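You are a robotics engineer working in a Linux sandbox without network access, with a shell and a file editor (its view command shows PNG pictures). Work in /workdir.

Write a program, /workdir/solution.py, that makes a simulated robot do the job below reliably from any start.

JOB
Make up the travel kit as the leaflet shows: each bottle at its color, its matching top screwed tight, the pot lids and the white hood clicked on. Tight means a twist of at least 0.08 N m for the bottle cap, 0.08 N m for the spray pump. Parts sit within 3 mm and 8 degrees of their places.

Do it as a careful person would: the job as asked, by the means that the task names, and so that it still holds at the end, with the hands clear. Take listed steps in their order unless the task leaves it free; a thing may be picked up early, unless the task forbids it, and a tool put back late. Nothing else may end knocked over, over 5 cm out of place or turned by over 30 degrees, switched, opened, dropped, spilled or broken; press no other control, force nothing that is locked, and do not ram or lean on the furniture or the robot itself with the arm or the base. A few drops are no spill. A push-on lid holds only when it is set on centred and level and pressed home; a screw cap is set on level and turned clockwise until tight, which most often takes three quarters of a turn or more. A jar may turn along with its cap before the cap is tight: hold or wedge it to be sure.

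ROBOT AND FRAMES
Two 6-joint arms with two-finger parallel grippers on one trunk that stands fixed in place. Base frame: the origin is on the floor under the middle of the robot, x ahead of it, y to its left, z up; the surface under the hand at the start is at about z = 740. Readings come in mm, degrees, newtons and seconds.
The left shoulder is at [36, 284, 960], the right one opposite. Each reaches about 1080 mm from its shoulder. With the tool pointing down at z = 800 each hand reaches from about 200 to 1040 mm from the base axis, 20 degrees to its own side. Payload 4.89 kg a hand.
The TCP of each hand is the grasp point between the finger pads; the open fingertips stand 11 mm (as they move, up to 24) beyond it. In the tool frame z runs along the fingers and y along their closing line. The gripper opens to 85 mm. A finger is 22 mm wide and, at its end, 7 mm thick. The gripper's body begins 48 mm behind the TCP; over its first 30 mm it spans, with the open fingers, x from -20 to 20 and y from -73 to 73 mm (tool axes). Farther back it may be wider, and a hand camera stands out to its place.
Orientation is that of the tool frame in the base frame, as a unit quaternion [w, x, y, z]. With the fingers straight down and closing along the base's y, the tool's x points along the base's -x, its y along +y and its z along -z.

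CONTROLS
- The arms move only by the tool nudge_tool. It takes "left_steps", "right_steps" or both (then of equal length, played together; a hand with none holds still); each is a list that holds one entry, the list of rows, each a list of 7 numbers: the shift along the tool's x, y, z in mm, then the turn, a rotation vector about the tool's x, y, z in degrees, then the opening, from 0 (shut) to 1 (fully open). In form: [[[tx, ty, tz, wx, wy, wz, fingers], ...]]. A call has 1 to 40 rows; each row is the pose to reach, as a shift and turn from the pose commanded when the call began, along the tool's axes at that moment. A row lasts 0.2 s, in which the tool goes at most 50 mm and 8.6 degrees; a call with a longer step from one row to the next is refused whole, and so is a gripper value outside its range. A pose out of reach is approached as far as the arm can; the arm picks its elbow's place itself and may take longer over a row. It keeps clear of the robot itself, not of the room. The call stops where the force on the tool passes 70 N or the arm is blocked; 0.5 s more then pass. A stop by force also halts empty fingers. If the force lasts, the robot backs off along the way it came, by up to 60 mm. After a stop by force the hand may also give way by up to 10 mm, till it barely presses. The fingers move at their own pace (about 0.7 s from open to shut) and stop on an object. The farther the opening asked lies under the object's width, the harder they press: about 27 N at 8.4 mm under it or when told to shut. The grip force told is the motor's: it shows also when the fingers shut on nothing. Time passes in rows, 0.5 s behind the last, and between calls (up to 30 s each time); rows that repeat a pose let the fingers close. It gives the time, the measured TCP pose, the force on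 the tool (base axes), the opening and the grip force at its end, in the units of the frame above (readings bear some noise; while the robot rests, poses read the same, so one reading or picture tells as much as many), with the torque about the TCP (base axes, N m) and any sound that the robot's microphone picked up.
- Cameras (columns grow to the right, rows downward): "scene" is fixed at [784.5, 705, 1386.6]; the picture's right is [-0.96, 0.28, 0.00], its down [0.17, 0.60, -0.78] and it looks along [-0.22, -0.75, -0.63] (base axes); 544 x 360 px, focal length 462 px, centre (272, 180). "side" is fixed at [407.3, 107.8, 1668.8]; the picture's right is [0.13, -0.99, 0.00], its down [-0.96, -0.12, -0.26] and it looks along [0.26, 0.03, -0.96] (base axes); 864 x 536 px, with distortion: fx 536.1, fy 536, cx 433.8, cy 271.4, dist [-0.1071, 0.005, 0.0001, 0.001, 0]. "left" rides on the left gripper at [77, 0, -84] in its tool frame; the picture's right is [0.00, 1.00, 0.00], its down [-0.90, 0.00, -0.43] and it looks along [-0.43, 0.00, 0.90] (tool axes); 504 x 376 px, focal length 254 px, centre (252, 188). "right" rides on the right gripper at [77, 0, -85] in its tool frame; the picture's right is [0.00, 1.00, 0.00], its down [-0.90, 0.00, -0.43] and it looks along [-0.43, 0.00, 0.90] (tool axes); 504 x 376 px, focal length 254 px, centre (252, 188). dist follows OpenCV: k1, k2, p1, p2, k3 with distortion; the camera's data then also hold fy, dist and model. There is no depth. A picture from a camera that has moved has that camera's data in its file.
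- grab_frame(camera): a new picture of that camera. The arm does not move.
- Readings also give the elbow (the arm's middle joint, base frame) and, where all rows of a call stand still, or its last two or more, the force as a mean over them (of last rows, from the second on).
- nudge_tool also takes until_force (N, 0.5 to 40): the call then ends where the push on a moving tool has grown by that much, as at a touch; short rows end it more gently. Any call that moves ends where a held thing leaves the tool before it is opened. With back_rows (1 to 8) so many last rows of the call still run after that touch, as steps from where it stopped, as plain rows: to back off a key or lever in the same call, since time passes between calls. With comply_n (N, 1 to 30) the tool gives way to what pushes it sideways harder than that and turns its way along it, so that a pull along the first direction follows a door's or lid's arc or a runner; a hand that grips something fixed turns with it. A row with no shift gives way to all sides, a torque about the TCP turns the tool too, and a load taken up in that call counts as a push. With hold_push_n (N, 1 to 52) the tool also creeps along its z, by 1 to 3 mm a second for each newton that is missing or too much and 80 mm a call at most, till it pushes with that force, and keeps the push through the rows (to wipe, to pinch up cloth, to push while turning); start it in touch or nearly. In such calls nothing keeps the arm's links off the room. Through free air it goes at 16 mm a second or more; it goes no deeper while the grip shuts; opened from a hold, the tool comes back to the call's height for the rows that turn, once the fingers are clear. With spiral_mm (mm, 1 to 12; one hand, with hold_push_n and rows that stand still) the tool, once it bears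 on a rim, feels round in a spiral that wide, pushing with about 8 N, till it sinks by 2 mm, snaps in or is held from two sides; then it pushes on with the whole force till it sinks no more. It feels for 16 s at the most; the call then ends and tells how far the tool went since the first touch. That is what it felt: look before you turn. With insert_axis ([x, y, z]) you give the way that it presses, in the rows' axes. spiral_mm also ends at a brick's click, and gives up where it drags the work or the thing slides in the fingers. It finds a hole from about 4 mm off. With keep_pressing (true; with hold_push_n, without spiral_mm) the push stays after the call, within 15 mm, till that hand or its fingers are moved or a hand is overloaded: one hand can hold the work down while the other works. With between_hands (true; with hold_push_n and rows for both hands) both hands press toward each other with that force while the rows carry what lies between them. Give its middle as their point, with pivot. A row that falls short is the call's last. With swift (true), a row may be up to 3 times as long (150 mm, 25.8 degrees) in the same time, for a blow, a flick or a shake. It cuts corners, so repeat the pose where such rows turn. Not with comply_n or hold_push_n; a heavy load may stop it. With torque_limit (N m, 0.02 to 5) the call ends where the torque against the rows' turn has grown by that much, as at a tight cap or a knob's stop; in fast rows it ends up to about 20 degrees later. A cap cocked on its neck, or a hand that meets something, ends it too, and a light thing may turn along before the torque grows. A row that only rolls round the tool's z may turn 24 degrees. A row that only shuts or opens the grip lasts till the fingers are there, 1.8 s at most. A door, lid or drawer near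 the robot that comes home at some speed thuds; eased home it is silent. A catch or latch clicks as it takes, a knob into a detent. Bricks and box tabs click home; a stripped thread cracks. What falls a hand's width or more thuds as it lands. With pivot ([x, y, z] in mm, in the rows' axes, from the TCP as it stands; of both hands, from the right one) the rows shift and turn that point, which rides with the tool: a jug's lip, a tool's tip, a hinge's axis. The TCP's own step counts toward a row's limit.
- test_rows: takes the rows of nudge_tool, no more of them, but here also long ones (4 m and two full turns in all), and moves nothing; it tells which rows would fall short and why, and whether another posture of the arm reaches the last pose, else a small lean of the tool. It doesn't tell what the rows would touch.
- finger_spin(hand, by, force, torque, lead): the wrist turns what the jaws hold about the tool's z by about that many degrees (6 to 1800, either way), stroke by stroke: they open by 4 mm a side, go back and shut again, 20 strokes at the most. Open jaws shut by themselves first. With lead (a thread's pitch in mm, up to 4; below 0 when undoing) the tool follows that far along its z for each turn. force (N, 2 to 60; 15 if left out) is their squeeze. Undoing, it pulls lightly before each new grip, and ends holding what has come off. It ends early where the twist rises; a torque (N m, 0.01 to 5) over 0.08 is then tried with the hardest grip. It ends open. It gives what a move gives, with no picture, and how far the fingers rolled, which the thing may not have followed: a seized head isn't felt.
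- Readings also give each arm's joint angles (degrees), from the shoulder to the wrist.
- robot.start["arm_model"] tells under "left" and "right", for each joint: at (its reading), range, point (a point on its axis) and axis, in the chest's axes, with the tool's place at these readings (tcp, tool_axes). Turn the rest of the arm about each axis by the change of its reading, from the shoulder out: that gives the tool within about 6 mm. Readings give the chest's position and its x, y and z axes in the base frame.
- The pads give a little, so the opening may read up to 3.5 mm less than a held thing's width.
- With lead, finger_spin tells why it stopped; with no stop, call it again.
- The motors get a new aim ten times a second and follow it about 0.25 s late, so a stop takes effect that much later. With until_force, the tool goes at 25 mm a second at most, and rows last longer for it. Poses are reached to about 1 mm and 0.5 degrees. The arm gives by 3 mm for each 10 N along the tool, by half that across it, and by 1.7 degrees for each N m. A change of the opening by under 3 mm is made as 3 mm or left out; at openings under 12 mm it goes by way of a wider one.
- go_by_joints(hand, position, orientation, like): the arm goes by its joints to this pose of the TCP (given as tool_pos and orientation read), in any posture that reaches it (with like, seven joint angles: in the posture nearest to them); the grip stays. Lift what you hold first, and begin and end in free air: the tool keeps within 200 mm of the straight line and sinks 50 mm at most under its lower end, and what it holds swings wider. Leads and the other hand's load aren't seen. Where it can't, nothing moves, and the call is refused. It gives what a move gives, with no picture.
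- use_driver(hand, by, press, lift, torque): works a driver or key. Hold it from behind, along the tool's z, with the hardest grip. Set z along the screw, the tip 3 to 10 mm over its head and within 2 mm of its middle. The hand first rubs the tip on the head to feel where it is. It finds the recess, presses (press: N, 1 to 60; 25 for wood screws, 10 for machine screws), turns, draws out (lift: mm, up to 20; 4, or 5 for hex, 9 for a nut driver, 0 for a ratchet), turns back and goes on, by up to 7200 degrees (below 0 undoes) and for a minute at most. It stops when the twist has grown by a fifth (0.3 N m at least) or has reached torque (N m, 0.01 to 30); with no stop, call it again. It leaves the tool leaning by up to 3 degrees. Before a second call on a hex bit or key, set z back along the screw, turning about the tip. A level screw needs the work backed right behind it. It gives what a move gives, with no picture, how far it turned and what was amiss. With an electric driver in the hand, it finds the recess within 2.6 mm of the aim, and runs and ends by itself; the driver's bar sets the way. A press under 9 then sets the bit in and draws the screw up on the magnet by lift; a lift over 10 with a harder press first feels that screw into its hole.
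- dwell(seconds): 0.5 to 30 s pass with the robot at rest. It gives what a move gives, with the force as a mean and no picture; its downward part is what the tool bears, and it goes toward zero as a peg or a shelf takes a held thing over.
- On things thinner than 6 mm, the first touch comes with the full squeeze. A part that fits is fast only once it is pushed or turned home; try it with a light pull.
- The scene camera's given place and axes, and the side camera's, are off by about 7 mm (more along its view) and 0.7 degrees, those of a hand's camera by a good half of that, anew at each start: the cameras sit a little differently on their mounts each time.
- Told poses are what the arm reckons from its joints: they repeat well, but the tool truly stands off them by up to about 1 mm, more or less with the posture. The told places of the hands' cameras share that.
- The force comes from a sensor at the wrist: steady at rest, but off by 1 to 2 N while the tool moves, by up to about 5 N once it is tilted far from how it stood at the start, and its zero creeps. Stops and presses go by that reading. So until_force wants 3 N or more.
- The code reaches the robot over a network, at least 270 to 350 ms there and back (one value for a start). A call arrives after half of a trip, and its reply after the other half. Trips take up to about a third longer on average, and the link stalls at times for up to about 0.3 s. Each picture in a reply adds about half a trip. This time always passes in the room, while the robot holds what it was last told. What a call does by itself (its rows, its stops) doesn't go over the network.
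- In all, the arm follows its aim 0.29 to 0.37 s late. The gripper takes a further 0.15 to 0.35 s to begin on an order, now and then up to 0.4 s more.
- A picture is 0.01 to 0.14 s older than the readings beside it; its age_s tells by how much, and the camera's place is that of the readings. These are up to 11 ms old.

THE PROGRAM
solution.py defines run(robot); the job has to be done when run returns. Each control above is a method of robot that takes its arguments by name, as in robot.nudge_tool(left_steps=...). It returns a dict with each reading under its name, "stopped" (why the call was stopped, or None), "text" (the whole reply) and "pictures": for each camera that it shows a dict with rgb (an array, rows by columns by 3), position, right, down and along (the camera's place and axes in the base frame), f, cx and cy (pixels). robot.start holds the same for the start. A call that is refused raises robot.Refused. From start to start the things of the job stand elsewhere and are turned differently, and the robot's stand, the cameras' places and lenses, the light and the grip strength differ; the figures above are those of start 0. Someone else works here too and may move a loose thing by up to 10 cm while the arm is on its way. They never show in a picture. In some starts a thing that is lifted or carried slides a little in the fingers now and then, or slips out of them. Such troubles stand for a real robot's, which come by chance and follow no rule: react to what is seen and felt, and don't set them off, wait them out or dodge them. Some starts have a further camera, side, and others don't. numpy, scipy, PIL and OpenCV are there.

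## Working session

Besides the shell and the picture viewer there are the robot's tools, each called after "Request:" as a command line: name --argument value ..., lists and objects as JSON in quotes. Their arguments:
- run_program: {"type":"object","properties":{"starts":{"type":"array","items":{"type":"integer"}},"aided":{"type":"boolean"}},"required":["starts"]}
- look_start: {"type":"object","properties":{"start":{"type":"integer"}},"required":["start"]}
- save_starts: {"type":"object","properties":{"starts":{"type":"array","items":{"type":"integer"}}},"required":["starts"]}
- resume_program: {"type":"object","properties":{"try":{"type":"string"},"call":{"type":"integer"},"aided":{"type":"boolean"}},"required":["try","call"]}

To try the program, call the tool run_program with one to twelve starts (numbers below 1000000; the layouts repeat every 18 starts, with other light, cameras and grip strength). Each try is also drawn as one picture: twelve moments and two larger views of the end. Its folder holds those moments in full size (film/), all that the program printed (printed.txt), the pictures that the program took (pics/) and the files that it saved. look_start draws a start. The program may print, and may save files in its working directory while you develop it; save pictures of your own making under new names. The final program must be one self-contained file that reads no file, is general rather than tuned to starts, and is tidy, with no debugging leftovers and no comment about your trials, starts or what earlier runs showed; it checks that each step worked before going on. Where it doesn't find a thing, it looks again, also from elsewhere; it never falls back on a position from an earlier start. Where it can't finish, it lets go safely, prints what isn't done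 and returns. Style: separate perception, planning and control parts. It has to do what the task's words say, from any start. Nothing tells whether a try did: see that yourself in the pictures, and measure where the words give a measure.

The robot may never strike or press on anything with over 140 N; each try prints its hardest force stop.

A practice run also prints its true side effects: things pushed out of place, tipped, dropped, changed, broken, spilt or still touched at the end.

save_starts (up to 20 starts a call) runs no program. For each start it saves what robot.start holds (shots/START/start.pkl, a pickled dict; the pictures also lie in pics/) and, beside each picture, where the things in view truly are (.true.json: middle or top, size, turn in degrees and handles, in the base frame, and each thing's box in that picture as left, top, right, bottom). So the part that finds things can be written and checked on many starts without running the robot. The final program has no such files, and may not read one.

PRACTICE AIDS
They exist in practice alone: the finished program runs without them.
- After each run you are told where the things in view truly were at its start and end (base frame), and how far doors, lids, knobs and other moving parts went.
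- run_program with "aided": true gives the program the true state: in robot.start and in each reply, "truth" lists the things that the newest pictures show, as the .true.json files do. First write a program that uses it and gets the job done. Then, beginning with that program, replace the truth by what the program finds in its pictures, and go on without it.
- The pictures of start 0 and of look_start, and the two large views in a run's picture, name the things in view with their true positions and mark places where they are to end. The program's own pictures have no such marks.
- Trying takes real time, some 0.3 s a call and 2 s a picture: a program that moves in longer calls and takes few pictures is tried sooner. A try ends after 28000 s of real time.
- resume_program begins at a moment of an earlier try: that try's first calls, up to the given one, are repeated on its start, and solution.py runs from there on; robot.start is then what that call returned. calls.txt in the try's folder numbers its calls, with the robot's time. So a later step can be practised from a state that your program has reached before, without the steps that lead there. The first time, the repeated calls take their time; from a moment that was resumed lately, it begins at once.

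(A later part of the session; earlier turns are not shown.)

```bash
cd /workdir; cut -c1-210 runs/029_start102/log.txt | grep -v "TRUTH (" | head -90
```

```text
[18 39]   feel 5 False above goal [-0.1  0.2  0.1] F [-0.4  0.1  0.4]
[21 47]   feel 5 False above goal [ 0.1 -0.   0.2] F [-0.1  0.2  0.3]
[22 47] cal 1 e0.82 c0.99 s6.0 [ 682.8 -147.6  741.9] [ 1.1 -4.7 -0.8]
[39 91]   feel 5 False above goal [-0.1  0.7 -0.3] F [0.1 0.2 0.4]
[42 99]   feel 5 False above goal [-0.2  0.1  0.1] F [0.3 0.1 0.2]
[43 99] cal 0 e0.75 c0.99 s6.0 [ 682.5 -147.3  739.3] [0.3 2.  2.5]
[58 131] survey 8s 6 2 teal bottle [-194.   12.   39.] t0 0.57; yellow bottle [-126.  -70.   39.] t0 0.63; pink bottle [-131.   12.   39.] t0 0.58; spray pump [113.  21.  13.] t90 0.68; funnel [-218.  -54.   22
[58 131] PLAN teal bottle 0.2s direct cost 1.1 arm 1 w 34 open 49 lean/yaw [(0, 55), (0, 135)] tip [ 0.   0.  40.5]
[60 151]   track teal bottle confirm e0.72 c0.89 s0.9 d [-0.3 -0.9  0. ] err [-0.9 -0.5  0.5] tilt 0
[62 157]   feel 5 False above goal [ 0.  -0.2 -0.6] F [-0.4 -0.1  0.4]
[63 157]   track teal bottle confirm e0.74 c0.88 s0.9 d [-0.6  0.3  0. ] err [-1.5 -0.2  0.5] tilt 0
[64 160]   grip True 33.9 37.7
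[65 160]   track teal bottle True e0.68 c0.82 s0.7 d [-0.2  0.8 -0. ] err [-0.9 -0.9  0.5] tilt 0
[66 162]     nudge_tool ['stopped in row 6 (right hand): the held thing left the tool; the commanded pose is now the measured one']
[66 162] SETBACK stopped in row 6 (right hand): the held thing left the tool
[81 188] survey 2s 6 3 yellow bottle [-126.  -70.   39.] t0 0.66; pink bottle [-131.   12.   39.] t0 0.63; spray pump [113.  21.  13.] t90 0.73; funnel [-218.  -54.   22.] t0 0.72; pot lid [ 104. -160.    6.] t
[81 188] PLAN teal bottle 0.4s STAGE 90 cost 5.4 arm 1 w 34 open 49 lean/yaw [(15, -65), (15, 120)] tip [ 6.   0.  44.5]
[84 202]   track teal bottle confirm e0.67 c0.91 s0.9 d [-0.8  1.6  0. ] err [-1.  -0.1  0.3] tilt 90
[86 208]   feel 5 False above goal [-0.3  0.1 -0. ] F [ 0.2 -0.7  0.8]
[87 208]   track teal bottle confirm e0.70 c0.66 s0.8 d [0.5 0.4 0. ] err [-0.5  0.2  0.3] tilt 90
[88 210]   grip True 33.9 37.8
[89 210]   track teal bottle True e0.68 c0.55 s0.7 d [ 0.2 -0.8 -0. ] err [-0.1  0.2  0.3] tilt 90
[92 218]   inhand e0.76 c0.90 s0.8 (([ 0.2, -0.6,  2.8]), ([-0.1,  1.9, -0.1]), 'err [ 1.  -0.5  0.6] tilt 87', 'err [ 0.1 -0.  -2.1] tilt 87')
[92 218]   carried err [-0.1  0.2 -0.9] tilt 87
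[94 224]   feel 3.5 True above goal [ 0.3 -0.2  5.6] F [-0.1  0.   1.2]
[97 227]   track teal bottle True e0.61 c0.92 s0.9 d [-0.6  0.6 -0. ] err [-1.4  0.4  0.3] tilt 90
[97 227] PLAN teal bottle 0.1s STAGE 0 cost 4.2 arm 1 w 34 open 49 lean/yaw [(45, -60), (45, 120)] tip [-6.   0.  32.5]
[100 236]   track teal bottle confirm e0.77 c0.91 s0.9 d [ 1.1 -0.3  0. ] err [-0.3  0.1  0.3] tilt 90
[102 242]   feel 5 False above goal [0.  0.4 0.3] F [-0.2 -0.9  2. ]
[103 242]   track teal bottle confirm e0.74 c0.81 s0.9 d [-0.1  0.9  0. ] err [-0.4  1.   0.3] tilt 90
[104 244]   grip True 33.9 37.6
[105 244]   track teal bottle True e0.72 c0.79 s0.6 d [-0.3  0.5 -0. ] err [-0.7  2.   0.3] tilt 90
[108 253]   inhand e0.71 c0.82 s0.7 (([ 0.3, -0.5, -0. ]), ([-0.1,  1.7, -0.1]), 'err [ 1.6 -2.3  1.8] tilt 0', 'err [ 1.  -2.3  1.6] tilt 0')
[108 253]   carried err [ 1.2 -1.6  2.2] tilt 0
[110 258]   feel 3.5 True above goal [-0.1 -0.2  8.2] F [ 0.5 -0.6  3.1]
[113 261]   track teal bottle True e0.80 c0.92 s0.9 d [ 0.1 -1.9  0. ] err [ 1.4 -3.1  0.5] tilt 0
[113 261] PLAN teal bottle 0.0s direct cost 1.3 arm 1 w 34 open 49 lean/yaw [(0, 119), (0, -135)] tip [ 0.   0.  36.5]
[115 265]   track teal bottle confirm e0.72 c0.90 s0.9 d [-0.9  0.9  0. ] err [ 0.5 -2.2  0.5] tilt 0
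[117 270]   feel 5 False above goal [ 0.   0.4 -0.6] F [0.2 0.1 0.4]
[118 270]   track teal bottle confirm e0.79 c0.93 s0.9 d [-0.4  0.9  0. ] err [ 0.1 -1.4  0.5] tilt 0
[120 274]   grip True 33.9 37.6
[121 274]   track teal bottle True e0.72 c0.91 s0.7 d [-0.9  0.7 -0. ] err [-0.2 -0.1  0.5] tilt 0
[122 279]     nudge_tool ['stopped in row 20 (right hand): the held thing left the tool; the commanded pose is now the measured one']
[122 279] SETBACK stopped in row 20 (right hand): the held thing left the tool
[137 305]   track pot False e0.02 c0.02 s4.9 d [0. 0. 0.] err [ -0.5 -52.3   0.8] tilt 0
[137 305] survey 2s 6 3 yellow bottle [-126.  -70.   39.] t0 0.68; pink bottle [-131.   12.   39.] t0 0.63; spray pump [113.  21.  13.] t90 0.73; funnel [-218.  -54.   22.] t0 0.74; pot lid [ 104. -160.    6.] 
[137 305] PLAN teal bottle 0.0s direct cost 1.3 arm 1 w 34 open 49 lean/yaw [(0, 116), (0, 45)] tip [ 0.   0.  36.5]
[139 312]   track teal bottle confirm e0.77 c0.90 s0.9 d [ 0.4 -0.4  0. ] err [-0.4 -0.1  0.6] tilt 0
[141 317]   feel 5 False above goal [-0.2  0.5  0.4] F [0.3 0.1 0.6]
[142 317]   track teal bottle confirm e0.81 c0.93 s0.9 d [ 0.2 -0.6  0. ] err [-0.3 -0.7  0.6] tilt 0
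[143 319]   grip True 33.9 38.3
[144 319]   track teal bottle True e0.75 c0.92 s0.7 d [-0.1 -0.5 -0. ] err [ 0.3 -0.1  0.6] tilt 0
[146 324]   inhand e0.73 c0.74 s0.7 (([-1. , -0.1, -0. ]), ([ 0. ,  0.3, -0. ]), 'err [-0.3  0.3 -0.4] tilt 1', 'err [-1.1 -0.4 -0.3] tilt 1')
[146 324]   carried err [0.  0.4 0.1] tilt 1
[146 324]   caddy e0.75 c0.96 s0.3 d [ 0.6 -1.1 -0. ] yaw -134.91
[149 331]   feel 4 True above goal [-0.1  0.3  6.2] F [0.2 0.  1.6]
[152 334]   track teal bottle confirm e0.71 c0.85 s0.8 d [-0.8  0.6  0. ] err [-0.   0.1  0.5] tilt 0
[152 334] PLAN yellow bottle 0.2s direct cost 1.3 arm 1 w 34 open 49 lean/yaw [(0, 123), (0, -135)] tip [ 0.   0.  36.5]
[154 339]   track yellow bottle confirm e0.79 c0.90 s0.9 d [ 0.9 -0.8  0. ] err [ 0.7 -1.4  0.6] tilt 0
[156 344]   feel 5 False above goal [-0.5  0.5 -0.7] F [-0.1  0.1  0.8]
[157 344]   track yellow bottle confirm e0.82 c0.93 s0.9 d [ 0.2 -0.3  0. ] err [ 0.9 -1.8  0.6] tilt 0
[158 347]   grip True 33.9 37.4
[159 347]   track yellow bottle True e0.77 c0.92 s0.7 d [-0.2 -0.3 -0. ] err [ 0.1 -0.3  0.5] tilt 0
[161 352]   inhand e0.66 c0.79 s0.7 (([-0.1,  0.6,  0.1]), ([0. , 0.4, 0.1]), 'err [ 1.5 -0.5 -0.4] tilt 0', 'err [ 1.2  0.  -0.5] tilt 0')
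[161 352]   carried err [ 1.3 -0.6 -0.2] tilt 0
[161 352]   caddy e0.81 c0.96 s0.6 d [-0.2  0.7 -0. ] yaw -135.08
[164 358]   feel 4 True above goal [-0.3 -0.  24. ] F [0.5 0.  1. ]
[165 363]     nudge_tool ['the right tool went since the first touch: [-0.2, 1.0, -17.9]', 'stopped in row 3 (right hand): it sank and bears again, or is held from two sides; the commanded pose is now t']
[165 363]   seek 3.5 z 805.9
[168 366]   track yellow bottle confirm e0.68 c0.81 s0.8 d [-1.8  1.2  0. ] err [-0.3  0.1  0.5] tilt 0
[168 366] PLAN pink bottle 0.3s direct cost 1.3 arm 1 w 34 open 49 lean/yaw [(0, 52), (0, -135)] tip [ 0.   0.  36.5]
[171 375]   track pink bottle confirm e0.78 c0.89 s0.9 d [-0.3 -0.4  0. ] err [-0.7 -1.   0.6] tilt 0
[173 380]   feel 5 False above goal [ 0.3  0.2 -0.5] F [0.2 0.  0.5]
[174 380]   track pink bottle confirm e0.76 c0.90 s0.9 d [-0.7 -0.2  0. ] err [-1.4 -1.2  0.6] tilt 0
[175 383]   grip True 33.9 37.3
[176 383]   track pink bottle True e0.65 c0.85 s0.7 d [-0.6  0.2 -0. ] err [-0.9 -0.5  0.6] tilt 0
[177 385]     nudge_tool ['stopped in row 6 (right hand): the held thing left the tool; the commanded pose is now the measured one']
[177 385] SETBACK stopped in row 6 (right hand): the held thing left the tool
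[192 410] survey 4s 6 3 spray pump [113.  21.  13.] t90 0.74; funnel [-218.  -55.   22.] t0 0.73; pot lid [ 105. -161.    6.] t0 0.89; pot lid [ 185. -147.    6.] t0 0.83; teal cap [156. -39.   8.] t0 0.93; yel
[192 410] inspect teal bottle [ 0.5 -0.6  0.9] 0.65 s2.8; yellow bottle [ 0.5 -1.2  1. ] 0.71 s3.1
[192 410] PLAN ROLL STAGE pink bottle
[194 421]   track pink bottle confirm e0.67 c0.87 s0.9 d [-0.1  0.3  0. ] err [0.1 1.  1. ] tilt 90
[197 427]   feel 3 True above goal [-0.5  0.2  8.8] F [0.2 0.  1.1]
[211 452]   track pink bottle False e0.25 c0.21 s3.2 d [0. 0. 0.] err [-21.9  25.    6. ] tilt 90
[211 452] survey 2s 6 3 spray pump [113.  21.  13.] t90 0.75; funnel [-218.  -55.   22.] t0 0.72; pot lid [ 105. -161.    6.] t0 0.86; pot lid [ 185. -148.    6.] t0 0.80; teal cap [156. -39.   8.] t0 0.91; yel
[211 452] inspect teal bottle [ 0.4 -0.4  1. ] 0.66 s2.8; yellow bottle [ 0.4 -1.2  1. ] 0.70 s3.1
[211 452] PLAN pink bottle 0.4s STAGE 90 cost 2.5 arm 1 w 34 open 49 lean/yaw [(0, 41), (0, 120)] tip [ 4.   0.  36.5]
[213 461]   track pink bottle confirm e0.78 c0.92 s0.9 d [-1.4 -0.8  0. ] err [-1.1 -0.2  0.3] tilt 90
[215 467]   feel 5 False above goal [ 0.   0.2 -0.2] F [0.4 0.  1.1]
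[216 467]   track pink bottle confirm e0.74 c0.92 s0.9 d [-0.8  0.3  0. ] err [-1.9  0.1  0.3] tilt 90
```

Request:
run_program --starts '[122,123,124,125,126,127,128,129,130,131,132,133]' --aided true

```text
start 122: the program ran to its end; ended at 803 s after 303 calls; force stops 0; side effects: none; picture: runs/030_start122/film.png
truly, at the start (base frame, mm): square shampoo bottle middle [745.0, 96.0, 779.0], turned -133.0 degrees; square lotion bottle middle [647.0, 78.0, 779.0], turned -147.0 degrees; square spray bottle middle [718.0, 21.0, 779.0], turned -151.0 degrees; little pot middle [622.0, 169.0, 753.0], turned -96.0 degrees; little pot middle [583.0, 105.0, 753.0], turned -98.0 degrees; little funnel middle [698.0, 128.0, 762.0], turned -135.0 degrees; bottle cap middle [386.0, -25.0, 748.0], turned -32.0 degrees; bottle cap middle [372.0, -76.0, 748.0], turned -138.0 degrees; spray pump middle [510.0, 145.0, 753.0], turned 146.0 degrees; pump hood middle [464.0, -152.0, 752.0], turned -111.0 degrees; pot lid middle [456.0, 37.0, 746.0], turned 56.0 degrees; pot lid middle [405.0, -129.0, 746.0], turned -19.0 degrees; travel kit leaflet middle [717.0, -181.0, 873.0], turned -135.0 degrees; filter cap middle [877.0, 272.0, 884.0], turned -70.0 degrees; kit caddy middle [578.0, -42.0, 754.0], turned -135.0 degrees; blow-dryer body middle [925.0, 289.0, 813.0], turned -70.0 degrees
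truly, at the end (base frame, mm): square shampoo bottle middle [634.0, -22.0, 785.0], turned -135.0 degrees; square lotion bottle middle [595.0, -60.0, 785.0], turned -135.0 degrees; square spray bottle middle [558.0, -99.0, 785.0], turned -136.0 degrees; little pot middle [517.0, -60.0, 771.0], turned 132.0 degrees; little pot middle [595.0, 17.0, 771.0], turned -45.0 degrees; little funnel middle [556.0, -21.0, 775.0], turned 106.0 degrees; bottle cap middle [634.0, -22.0, 821.0], turned -115.0 degrees; bottle cap middle [595.0, -60.0, 821.0], turned 87.0 degrees; spray pump middle [558.0, -99.0, 804.0], turned -172.0 degrees; pump hood middle [558.0, -99.0, 842.0], turned -106.0 degrees; pot lid middle [595.0, 17.0, 785.0], turned -56.0 degrees; pot lid middle [517.0, -60.0, 784.0], turned -121.0 degrees
The travel kit is made up.
cpu 29

start 123: the program ran to its end; ended at 962 s after 337 calls; force stops 0; side effects: none; picture: runs/030_start123/film.png
truly, at the start (base frame, mm): square shampoo bottle middle [811.0, 12.0, 779.0], turned -117.0 degrees; square lotion bottle middle [722.0, 61.0, 779.0], turned -39.0 degrees; square spray bottle middle [746.0, -19.0, 779.0], turned 168.0 degrees; little pot middle [643.0, 40.0, 753.0], turned -55.0 degrees; little pot middle [545.0, 31.0, 753.0], turned -159.0 degrees; little funnel middle [743.0, 138.0, 762.0], turned -160.0 degrees; bottle cap middle [422.0, -176.0, 748.0], turned 5.0 degrees; bottle cap middle [530.0, -203.0, 748.0], turned -161.0 degrees; spray pump middle [604.0, -31.0, 753.0], turned -70.0 degrees; pump hood middle [491.0, -159.0, 752.0], turned 116.0 degrees; pot lid middle [511.0, -99.0, 746.0], turned -123.0 degrees; pot lid middle [435.0, -84.0, 746.0], turned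 -44.0 degrees; travel kit leaflet middle [788.0, -252.0, 873.0], turned -135.0 degrees; kit caddy middle [648.0, -112.0, 754.0], turned -135.0 degrees; filter cap middle [948.0, 201.0, 884.0], turned -70.0 degrees; lint basket middle [948.0, 201.0, 883.0], turned -135.0 degrees
truly, at the end (base frame, mm): square shampoo bottle middle [705.0, -92.0, 785.0], turned 46.0 degrees; square lotion bottle middle [666.0, -131.0, 785.0], turned 45.0 degrees; square spray bottle middle [629.0, -169.0, 785.0], turned -44.0 degrees; little pot middle [665.0, -52.0, 771.0], turned 165.0 degrees; little pot middle [589.0, -130.0, 771.0], turned 47.0 degrees; little funnel middle [626.0, -91.0, 775.0], turned -46.0 degrees; bottle cap middle [705.0, -92.0, 821.0], turned -144.0 degrees; bottle cap middle [666.0, -131.0, 821.0], turned 68.0 degrees; spray pump middle [629.0, -169.0, 804.0], turned 30.0 degrees; pump hood middle [629.0, -169.0, 842.0], turned -156.0 degrees; pot lid middle [665.0, -52.0, 784.0], turned 82.0 degrees; pot lid middle [589.0, -130.0, 784.0], turned -154.0 degrees
hood: the hood is not where it was
The travel kit is made up.
cpu 34

start 124: the program ran to its end; ended at 828 s after 304 calls; force stops 0; side effects: none; picture: runs/030_start124/film.png
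truly, at the start (base frame, mm): square shampoo bottle middle [775.0, 66.0, 779.0], turned -137.0 degrees; square lotion bottle middle [622.0, 96.0, 779.0], turned 26.0 degrees; square spray bottle middle [694.0, 14.0, 779.0], turned -127.0 degrees; little pot middle [686.0, 217.0, 753.0], turned 77.0 degrees; little pot middle [580.0, 144.0, 753.0], turned 12.0 degrees; little funnel middle [534.0, 47.0, 762.0], turned 165.0 degrees; bottle cap middle [394.0, -117.0, 748.0], turned -39.0 degrees; bottle cap middle [496.0, 107.0, 748.0], turned 74.0 degrees; spray pump middle [460.0, -159.0, 753.0], turned -68.0 degrees; pump hood middle [525.0, -183.0, 752.0], turned 106.0 degrees; pot lid middle [370.0, 15.0, 746.0], turned 52.0 degrees; pot lid middle [409.0, -39.0, 746.0], turned 93.0 degrees; filter cap middle [877.0, 272.0, 884.0], turned -70.0 degrees; lint basket middle [877.0, 272.0, 883.0], turned -135.0 degrees; travel kit leaflet middle [717.0, -181.0, 873.0], turned -135.0 degrees; scrap tray middle [806.0, 158.0, 753.0], turned -135.0 degrees
truly, at the end (base frame, mm): square shampoo bottle middle [633.0, -21.0, 785.0], turned -134.0 degrees; square lotion bottle middle [594.0, -60.0, 785.0], turned 44.0 degrees; square spray bottle middle [557.0, -98.0, 785.0], turned -136.0 degrees; little pot middle [517.0, -59.0, 771.0], turned 116.0 degrees; little pot middle [594.0, 18.0, 771.0], turned 7.0 degrees; little funnel middle [554.0, -20.0, 775.0], turned 178.0 degrees; bottle cap middle [633.0, -21.0, 821.0], turned -180.0 degrees; bottle cap middle [594.0, -60.0, 821.0], turned -87.0 degrees; spray pump middle [557.0, -98.0, 804.0], turned 12.0 degrees; pump hood middle [557.0, -98.0, 842.0], turned 59.0 degrees; pot lid middle [517.0, -59.0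, 784.0], turned 10.0 degrees; pot lid middle [594.0, 18.0, 784.0], turned -55.0 degrees
The travel kit is made up.
cpu 30

start 125: the program ran to its end; ended at 92 s after 46 calls; force stops 0; side effects: none; picture: runs/030_start125/film.png
truly, at the start (base frame, mm): square shampoo bottle middle [802.0, 38.0, 779.0], turned -119.0 degrees; square lotion bottle middle [680.0, 83.0, 779.0], turned 54.0 degrees; square spray bottle middle [737.0, 23.0, 779.0], turned -145.0 degrees; little pot middle [654.0, 150.0, 753.0], turned 144.0 degrees; little pot middle [544.0, 110.0, 753.0], turned -138.0 degrees; little funnel middle [568.0, 34.0, 762.0], turned 144.0 degrees; bottle cap middle [452.0, -220.0, 748.0], turned 50.0 degrees; bottle cap middle [520.0, -152.0, 748.0], turned 112.0 degrees; spray pump middle [411.0, -100.0, 753.0], turned -52.0 degrees; pump hood middle [546.0, -191.0, 752.0], turned -130.0 degrees; pot lid middle [463.0, -20.0, 746.0], turned 2.0 degrees; pot lid middle [364.0, -36.0, 746.0], turned -5.0 degrees; filter cap middle [912.0, 236.0, 884.0], turned -70.0 degrees; blow-dryer body middle [960.0, 254.0, 813.0], turned -70.0 degrees; scrap tray middle [841.0, 123.0, 753.0], turned -135.0 degrees; travel kit leaflet middle [752.0, -216.0, 873.0], turned -135.0 degrees
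truly, at the end (base frame, mm): square shampoo bottle middle [802.0, 38.0, 779.0], turned -119.0 degrees; square lotion bottle middle [680.0, 83.0, 779.0], turned 54.0 degrees; square spray bottle middle [737.0, 23.0, 779.0], turned -145.0 degrees; little pot middle [654.0, 150.0, 753.0], turned 144.0 degrees; little pot middle [544.0, 110.0, 753.0], turned -138.0 degrees; little funnel middle [568.0, 34.0, 762.0], turned 144.0 degrees; bottle cap middle [452.0, -220.0, 748.0], turned 50.0 degrees; bottle cap middle [520.0, -152.0, 748.0], turned 112.0 degrees; spray pump middle [411.0, -100.0, 753.0], turned -52.0 degrees; pump hood middle [546.0, -191.0, 752.0], turned -130.0 degrees; pot lid middle [463.0, -20.0, 746.0], turned 2.0 degrees; pot lid middle [364.0, -36.0, 746.0], turned -5.0 degrees; kit caddy middle [613.0, -77.0, 754.0], turned -135.0 degrees; travel kit leaflet middle [752.0, -216.0, 873.0], turned -135.0 degrees
Setting up: the caddy does not show from close by
Setting up: the caddy does not show from close by
Setting up: the caddy does not show from close by
Not done: teal bottle, yellow bottle, pink bottle, teal cap, yellow cap, spray pump, hood, pot, pot, pot lid, pot lid, funnel
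cpu 9

start 126: the program ran to its end; ended at 914 s after 334 calls; force stops 0; side effects: none; picture: runs/030_start126/film.png
truly, at the start (base frame, mm): square shampoo bottle middle [862.0, 121.0, 779.0], turned 35.0 degrees; square lotion bottle middle [717.0, 163.0, 779.0], turned -59.0 degrees; square spray bottle middle [789.0, 64.0, 779.0], turned -79.0 degrees; little pot middle [773.0, 253.0, 753.0], turned -65.0 degrees; little pot middle [567.0, 43.0, 753.0], turned -25.0 degrees; little funnel middle [544.0, 120.0, 762.0], turned -131.0 degrees; bottle cap middle [622.0, -139.0, 748.0], turned -104.0 degrees; bottle cap middle [575.0, -83.0, 748.0], turned -58.0 degrees; spray pump middle [619.0, 137.0, 753.0], turned -151.0 degrees; pump hood middle [508.0, -16.0, 752.0], turned -100.0 degrees; pot lid middle [499.0, 70.0, 746.0], turned 73.0 degrees; pot lid middle [425.0, -3.0, 746.0], turned 73.0 degrees; travel kit leaflet middle [823.0, -145.0, 873.0], turned -135.0 degrees; filter cap middle [983.0, 307.0, 884.0], turned -70.0 degrees; lint basket middle [983.0, 307.0, 883.0], turned -135.0 degrees; kit caddy middle [684.0, -6.0, 754.0], turned -135.0 degrees
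truly, at the end (base frame, mm): square shampoo bottle middle [741.0, 15.0, 785.0], turned 45.0 degrees; square lotion bottle middle [702.0, -24.0, 785.0], turned -46.0 degrees; square spray bottle middle [665.0, -63.0, 785.0], turned 135.0 degrees; little pot middle [625.0, -23.0, 771.0], turned 139.0 degrees; little pot middle [702.0, 53.0, 771.0], turned 175.0 degrees; little funnel middle [663.0, 16.0, 775.0], turned 94.0 degrees; bottle cap middle [741.0, 15.0, 821.0], turned -58.0 degrees; bottle cap middle [702.0, -24.0, 821.0], turned 47.0 degrees; spray pump middle [665.0, -63.0, 804.0], turned 132.0 degrees; pump hood middle [665.0, -63.0, 842.0], turned 117.0 degrees; pot lid middle [702.0, 53.0, 784.0], turned -95.0 degrees; pot lid middle [625.0, -23.0, 784.0], turned -35.0 degrees
pot lid: stopped in row 10 (left hand): the held thing left the tool
The travel kit is made up.
cpu 32

start 127: the program ran to its end; ended at 1016 s after 366 calls; force stops 0; side effects: none; picture: runs/030_start127/film.png
truly, at the start (base frame, mm): square shampoo bottle middle [918.0, 63.0, 779.0], turned -129.0 degrees; square lotion bottle middle [757.0, 114.0, 779.0], turned 53.0 degrees; square spray bottle middle [819.0, 42.0, 779.0], turned 82.0 degrees; little pot middle [709.0, 213.0, 753.0], turned -104.0 degrees; little pot middle [647.0, 133.0, 753.0], turned -57.0 degrees; little funnel middle [793.0, 168.0, 762.0], turned 160.0 degrees; bottle cap middle [534.0, -126.0, 748.0], turned -167.0 degrees; bottle cap middle [698.0, 86.0, 748.0], turned 137.0 degrees; spray pump middle [512.0, -67.0, 753.0], turned -40.0 degrees; pump hood middle [582.0, -82.0, 752.0], turned 148.0 degrees; pot lid middle [602.0, 25.0, 746.0], turned -146.0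 degrees; pot lid middle [508.0, 17.0, 746.0], turned 84.0 degrees; travel kit leaflet middle [858.0, -181.0, 873.0], turned -135.0 degrees; filter cap middle [1018.0, 272.0, 884.0], turned -70.0 degrees; lint basket middle [1018.0, 272.0, 883.0], turned -135.0 degrees; kit caddy middle [719.0, -42.0, 754.0], turned -135.0 degrees
truly, at the end (base frame, mm): square shampoo bottle middle [773.0, -21.0, 785.0], turned -135.0 degrees; square lotion bottle middle [735.0, -60.0, 785.0], turned 44.0 degrees; square spray bottle middle [698.0, -98.0, 785.0], turned 45.0 degrees; little pot middle [658.0, -58.0, 771.0], turned 160.0 degrees; little pot middle [734.0, 19.0, 771.0], turned -148.0 degrees; little funnel middle [696.0, -20.0, 775.0], turned 72.0 degrees; bottle cap middle [773.0, -21.0, 821.0], turned 13.0 degrees; bottle cap middle [735.0, -60.0, 821.0], turned -46.0 degrees; spray pump middle [698.0, -98.0, 804.0], turned 145.0 degrees; pump hood middle [698.0, -98.0, 842.0], turned -122.0 degrees; pot lid middle [734.0, 19.0, 784.0], turned 106.0 degrees; pot lid middle [658.0, -58.0, 784.0], turned 65.0 degrees
teal cap: the teal cap is not where it was
pot: stopped in row 10 (right hand): the held thing left the tool
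The travel kit is made up.
cpu 36

start 128: the program ran to its end; ended at 854 s after 325 calls; force stops 0; side effects: none; picture: runs/030_start128/film.png
truly, at the start (base frame, mm): square shampoo bottle middle [744.0, 256.0, 779.0], turned -21.0 degrees; square lotion bottle middle [830.0, 202.0, 779.0], turned 17.0 degrees; square spray bottle middle [778.0, 142.0, 779.0], turned -154.0 degrees; little pot middle [664.0, 285.0, 753.0], turned 44.0 degrees; little pot middle [647.0, 208.0, 753.0], turned -155.0 degrees; little funnel middle [775.0, 315.0, 762.0], turned 123.0 degrees; bottle cap middle [620.0, 140.0, 748.0], turned 116.0 degrees; bottle cap middle [462.0, 78.0, 748.0], turned 150.0 degrees; spray pump middle [554.0, 206.0, 753.0], turned 141.0 degrees; pump hood middle [623.0, -62.0, 752.0], turned 165.0 degrees; pot lid middle [549.0, 119.0, 746.0], turned 122.0 degrees; pot lid middle [529.0, 32.0, 746.0], turned -110.0 degrees; travel kit leaflet middle [823.0, -75.0, 873.0], turned -135.0 degrees; kit caddy middle [684.0, 64.0, 754.0], turned -135.0 degrees; filter cap middle [983.0, 378.0, 884.0], turned -70.0 degrees
truly, at the end (base frame, mm): square shampoo bottle middle [740.0, 85.0, 785.0], turned -46.0 degrees; square lotion bottle middle [701.0, 47.0, 785.0], turned 135.0 degrees; square spray bottle middle [664.0, 9.0, 785.0], turned 43.0 degrees; little pot middle [625.0, 48.0, 771.0], turned -63.0 degrees; little pot middle [701.0, 124.0, 771.0], turned 50.0 degrees; little funnel middle [663.0, 86.0, 775.0], turned -43.0 degrees; bottle cap middle [740.0, 85.0, 821.0], turned 113.0 degrees; bottle cap middle [701.0, 47.0, 821.0], turned 66.0 degrees; spray pump middle [664.0, 9.0, 804.0], turned 125.0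 degrees; pump hood middle [664.0, 9.0, 842.0], turned 86.0 degrees; pot lid middle [701.0, 124.0, 785.0], turned -120.0 degrees; pot lid middle [625.0, 47.0, 785.0], turned -36.0 degrees
teal bottle: stopped in row 10 (left hand): the held thing left the tool
The travel kit is made up.
cpu 31

start 129: the program ran to its end; ended at 8715 s after 2455 calls; force stops 0; side effects: none; picture: runs/030_start129/film.png
truly, at the start (base frame, mm): square shampoo bottle middle [831.0, 3.0, 779.0], turned -140.0 degrees; square lotion bottle middle [670.0, 67.0, 779.0], turned -152.0 degrees; square spray bottle middle [751.0, -31.0, 779.0], turned -143.0 degrees; little pot middle [598.0, 2.0, 753.0], turned -132.0 degrees; little pot middle [565.0, 59.0, 753.0], turned 168.0 degrees; little funnel middle [786.0, 162.0, 762.0], turned 66.0 degrees; bottle cap middle [506.0, -5.0, 748.0], turned 90.0 degrees; bottle cap middle [590.0, -228.0, 748.0], turned -33.0 degrees; spray pump middle [544.0, -288.0, 788.0], turned -135.0 degrees; pump hood middle [526.0, -216.0, 752.0], turned -142.0 degrees; pot lid middle [532.0, -61.0, 746.0], turned 45.0 degrees; pot lid middle [474.0, -145.0, 746.0], turned 111.0 degrees; travel kit leaflet middle [788.0, -252.0, 873.0], turned -135.0 degrees; kit caddy middle [648.0, -112.0, 754.0], turned -135.0 degrees; scrap tray middle [877.0, 88.0, 753.0], turned -135.0 degrees; filter cap middle [948.0, 201.0, 884.0], turned -70.0 degrees
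truly, at the end (base frame, mm): square shampoo bottle middle [733.0, -106.0, 795.0], turned -145.0 degrees; square lotion bottle middle [690.0, -137.0, 795.0], turned -55.0 degrees; square spray bottle middle [645.0, -167.0, 795.0], turned -146.0 degrees; little pot middle [607.0, 7.0, 753.0], turned -133.0 degrees; little pot middle [565.0, 59.0, 753.0], turned 168.0 degrees; little funnel middle [789.0, 163.0, 762.0], turned 67.0 degrees; bottle cap middle [733.0, -106.0, 831.0], turned -62.0 degrees; bottle cap middle [690.0, -137.0, 831.0], turned 49.0 degrees; spray pump middle [645.0, -167.0, 814.0], turned -160.0 degrees; pump hood middle [587.0, -228.0, 752.0], turned -137.0 degrees; pot lid middle [532.0, -61.0, 746.0], turned 45.0 degrees; pot lid middle [474.0, -145.0, 746.0], turned 111.0 degrees
 the hand met something beside the hood
teal bottle: the teal bottle is not where it was
teal bottle: the teal bottle is not where it was
teal bottle: the teal bottle is not where it was
teal bottle: no teal bottle is in sight
teal bottle: no teal bottle is in sight
teal bottle: the caddy is not where it was
teal bottle: the teal bottle is not where it was
teal bottle: no teal bottle is in sight
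teal bottle: no teal bottle is in sight
yellow bottle: no yellow bottle is in sight
yellow bottle: no yellow bottle is in sight
yellow bottle: the yellow bottle is not where it was
yellow bottle: no yellow bottle is in sight
yellow bottle: no yellow bottle is in sight
yellow bottle: no yellow bottle is in sight
yellow bottle: no yellow bottle is in sight
yellow bottle: no yellow bottle is in sight
yellow bottle: no yellow bottle is in sight
pink bottle: the caddy is not where it was
pink bottle: the caddy is not where it was
pink bottle: the pink bottle is not where it was
pink bottle: the pink bottle is not where it was
pink bottle: the caddy is not where it was
pink bottle: the fingers shut at 26 mm on the pink bottle
pink bottle: the fingers shut at 26 mm on the pink bottle
pink bottle: the pink bottle is not where it was
pink bottle: the pink bottle is not where it was
pot: the caddy is not where it was
pot: the caddy is not where it was
pot: the caddy is not where it was
pot: the caddy is not where it was
pot: the caddy is not where it was
pot: the caddy is not where it was
pot: the caddy is not where it was
pot: the caddy is not where it was
pot: the caddy is not where it was
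pot: the caddy is not where it was
pot: the caddy is not where it was
pot: the caddy is not where it was
pot: the caddy is not where it was
pot: the caddy is not where it was
pot: the caddy is not where it was
pot: the caddy is not where it was
pot: the caddy is not where it was
pot: the caddy is not where it was
pot: the caddy is not where it was
pot: the caddy is not where it was
funnel: the caddy is not where it was
funnel: the caddy is not where it was
funnel: the caddy is not where it was
funnel: the caddy is not where it was
funnel: the caddy is not where it was
funnel: the caddy is not where it was
funnel: the caddy is not where it was
funnel: the caddy is not where it was
funnel: the caddy is not where it was
funnel: the caddy is not where it was
Not done: teal bottle, yellow bottle, pink bottle, teal cap, yellow cap, spray pump, hood, pot, pot, pot lid, pot lid, funnel
cpu 3453

start 130: the program ran to its end; ended at 867 s after 326 calls; force stops 0; side effects: none; picture: runs/030_start130/film.png
truly, at the start (base frame, mm): square shampoo bottle middle [745.0, 85.0, 779.0], turned -107.0 degrees; square lotion bottle middle [627.0, 91.0, 779.0], turned -110.0 degrees; square spray bottle middle [697.0, 13.0, 779.0], turned 63.0 degrees; little pot middle [628.0, 179.0, 753.0], turned -46.0 degrees; little pot middle [547.0, 138.0, 753.0], turned 178.0 degrees; little funnel middle [688.0, 243.0, 762.0], turned -145.0 degrees; bottle cap middle [426.0, -15.0, 748.0], turned -42.0 degrees; bottle cap middle [499.0, 41.0, 748.0], turned 65.0 degrees; spray pump middle [506.0, -185.0, 753.0], turned -164.0 degrees; pump hood middle [445.0, -160.0, 752.0], turned -2.0 degrees; pot lid middle [355.0, -48.0, 746.0], turned 146.0 degrees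; pot lid middle [444.0, -85.0, 746.0], turned -47.0 degrees; filter cap middle [877.0, 272.0, 884.0], turned -70.0 degrees; lint basket middle [877.0, 272.0, 883.0], turned -135.0 degrees; travel kit leaflet middle [717.0, -181.0, 873.0], turned -135.0 degrees; kit caddy middle [578.0, -42.0, 754.0], turned -135.0 degrees
truly, at the end (base frame, mm): square shampoo bottle middle [634.0, -21.0, 785.0], turned 45.0 degrees; square lotion bottle middle [595.0, -59.0, 785.0], turned 45.0 degrees; square spray bottle middle [557.0, -97.0, 785.0], turned -135.0 degrees; little pot middle [517.0, -58.0, 771.0], turned -169.0 degrees; little pot middle [594.0, 18.0, 771.0], turned 63.0 degrees; little funnel middle [555.0, -19.0, 775.0], turned -165.0 degrees; bottle cap middle [634.0, -21.0, 821.0], turned -15.0 degrees; bottle cap middle [595.0, -59.0, 821.0], turned -82.0 degrees; spray pump middle [557.0, -97.0, 804.0], turned -167.0 degrees; pump hood middle [557.0, -97.0, 842.0], turned -142.0 degrees; pot lid middle [517.0, -58.0, 784.0], turned 58.0 degrees; pot lid middle [594.0, 18.0, 784.0], turned 69.0 degrees
The travel kit is made up.
cpu 32

start 131: the program ran to its end; ended at 805 s after 305 calls; force stops 0; side effects: none; picture: runs/030_start131/film.png
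truly, at the start (base frame, mm): square shampoo bottle middle [776.0, 138.0, 779.0], turned -131.0 degrees; square lotion bottle middle [641.0, 148.0, 779.0], turned 178.0 degrees; square spray bottle middle [689.0, 86.0, 779.0], turned -140.0 degrees; little pot middle [578.0, 292.0, 753.0], turned 126.0 degrees; little pot middle [587.0, 190.0, 753.0], turned 75.0 degrees; little funnel middle [715.0, 173.0, 762.0], turned -25.0 degrees; bottle cap middle [346.0, -2.0, 748.0], turned -14.0 degrees; bottle cap middle [486.0, 119.0, 748.0], turned -60.0 degrees; spray pump middle [473.0, -146.0, 788.0], turned -135.0 degrees; pump hood middle [538.0, -109.0, 752.0], turned -129.0 degrees; pot lid middle [408.0, 52.0, 746.0], turned -159.0 degrees; pot lid middle [454.0, -46.0, 746.0], turned -139.0 degrees; filter cap middle [877.0, 342.0, 884.0], turned -70.0 degrees; lint basket middle [877.0, 342.0, 883.0], turned -135.0 degrees; travel kit leaflet middle [717.0, -110.0, 873.0], turned -135.0 degrees; blow-dryer body middle [925.0, 360.0, 813.0], turned -70.0 degrees
truly, at the end (base frame, mm): square shampoo bottle middle [634.0, 49.0, 785.0], turned -45.0 degrees; square lotion bottle middle [595.0, 11.0, 785.0], turned -45.0 degrees; square spray bottle middle [557.0, -27.0, 785.0], turned 43.0 degrees; little pot middle [517.0, 12.0, 771.0], turned -6.0 degrees; little pot middle [595.0, 88.0, 771.0], turned -32.0 degrees; little funnel middle [556.0, 51.0, 775.0], turned -63.0 degrees; bottle cap middle [634.0, 49.0, 821.0], turned -156.0 degrees; bottle cap middle [595.0, 11.0, 821.0], turned 156.0 degrees; spray pump middle [557.0, -27.0, 804.0], turned -7.0 degrees; pump hood middle [557.0, -27.0, 842.0], turned -86.0 degrees; pot lid middle [595.0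, 88.0, 784.0], turned 96.0 degrees; pot lid middle [517.0, 12.0, 784.0], turned -40.0 degrees
The travel kit is made up.
cpu 29

start 132: the program ran to its end; ended at 993 s after 361 calls; force stops 0; side effects: none; picture: runs/030_start132/film.png
truly, at the start (base frame, mm): square shampoo bottle middle [892.0, 65.0, 779.0], turned -135.0 degrees; square lotion bottle middle [779.0, 71.0, 779.0], turned -128.0 degrees; square spray bottle middle [830.0, 34.0, 779.0], turned 119.0 degrees; little pot middle [732.0, 185.0, 753.0], turned -27.0 degrees; little pot middle [671.0, 110.0, 753.0], turned 72.0 degrees; little funnel middle [804.0, 210.0, 762.0], turned -108.0 degrees; bottle cap middle [598.0, 89.0, 748.0], turned -159.0 degrees; bottle cap middle [624.0, 25.0, 748.0], turned -4.0 degrees; spray pump middle [614.0, -217.0, 788.0], turned -135.0 degrees; pump hood middle [587.0, -45.0, 752.0], turned 104.0 degrees; pot lid middle [519.0, -11.0, 746.0], turned 75.0 degrees; pot lid middle [539.0, -116.0, 746.0], turned -169.0 degrees; kit caddy middle [719.0, -42.0, 754.0], turned -135.0 degrees; travel kit leaflet middle [858.0, -181.0, 873.0], turned -135.0 degrees
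truly, at the end (base frame, mm): square shampoo bottle middle [776.0, -21.0, 785.0], turned 135.0 degrees; square lotion bottle middle [738.0, -59.0, 785.0], turned -46.0 degrees; square spray bottle middle [700.0, -98.0, 785.0], turned -45.0 degrees; little pot middle [661.0, -59.0, 771.0], turned -53.0 degrees; little pot middle [737.0, 18.0, 771.0], turned -55.0 degrees; little funnel middle [698.0, -20.0, 775.0], turned 123.0 degrees; bottle cap middle [776.0, -21.0, 821.0], turned 101.0 degrees; bottle cap middle [738.0, -59.0, 821.0], turned -177.0 degrees; spray pump middle [700.0, -98.0, 804.0], turned 130.0 degrees; pump hood middle [700.0, -98.0, 842.0], turned 92.0 degrees; pot lid middle [737.0, 18.0, 784.0], turned 89.0 degrees; pot lid middle [661.0, -59.0, 784.0], turned 83.0 degrees
teal bottle: stopped in row 5 (left hand): the held thing left the tool
pot lid: the pot lid is not where it was
The travel kit is made up.
cpu 33

start 133: the program ran to its end; ended at 883 s after 317 calls; force stops 0; side effects: none; picture: runs/030_start133/film.png
truly, at the start (base frame, mm): square shampoo bottle middle [839.0, 30.0, 779.0], turned -119.0 degrees; square lotion bottle middle [759.0, 20.0, 779.0], turned -126.0 degrees; square spray bottle middle [805.0, -35.0, 779.0], turned -131.0 degrees; little pot middle [661.0, 86.0, 753.0], turned 180.0 degrees; little pot middle [614.0, 14.0, 753.0], turned -71.0 degrees; little funnel middle [779.0, 214.0, 762.0], turned 12.0 degrees; bottle cap middle [563.0, -158.0, 748.0], turned -132.0 degrees; bottle cap middle [541.0, 43.0, 748.0], turned 92.0 degrees; spray pump middle [579.0, -252.0, 788.0], turned -135.0 degrees; pump hood middle [538.0, -200.0, 752.0], turned -139.0 degrees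; pot lid middle [516.0, -107.0, 746.0], turned 66.0 degrees; pot lid middle [446.0, -41.0, 746.0], turned -13.0 degrees; filter cap middle [983.0, 236.0, 884.0], turned -70.0 degrees; travel kit leaflet middle [823.0, -216.0, 873.0], turned -135.0 degrees; blow-dryer body middle [1031.0, 254.0, 813.0], turned -70.0 degrees; scrap tray middle [912.0, 123.0, 753.0], turned -135.0 degrees
truly, at the end (base frame, mm): square shampoo bottle middle [741.0, -57.0, 785.0], turned 45.0 degrees; square lotion bottle middle [703.0, -95.0, 785.0], turned 133.0 degrees; square spray bottle middle [665.0, -133.0, 785.0], turned -135.0 degrees; little pot middle [626.0, -93.0, 771.0], turned 20.0 degrees; little pot middle [701.0, -16.0, 771.0], turned 104.0 degrees; little funnel middle [663.0, -55.0, 775.0], turned -8.0 degrees; bottle cap middle [741.0, -57.0, 821.0], turned -72.0 degrees; bottle cap middle [703.0, -95.0, 821.0], turned -39.0 degrees; spray pump middle [665.0, -133.0, 804.0], turned 165.0 degrees; pump hood middle [665.0, -133.0, 842.0], turned 68.0 degrees; pot lid middle [701.0, -16.0, 784.0], turned -118.0 degrees; pot lid middle [626.0, -93.0, 784.0], turned -65.0 degrees
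The travel kit is made up.
cpu 29
```

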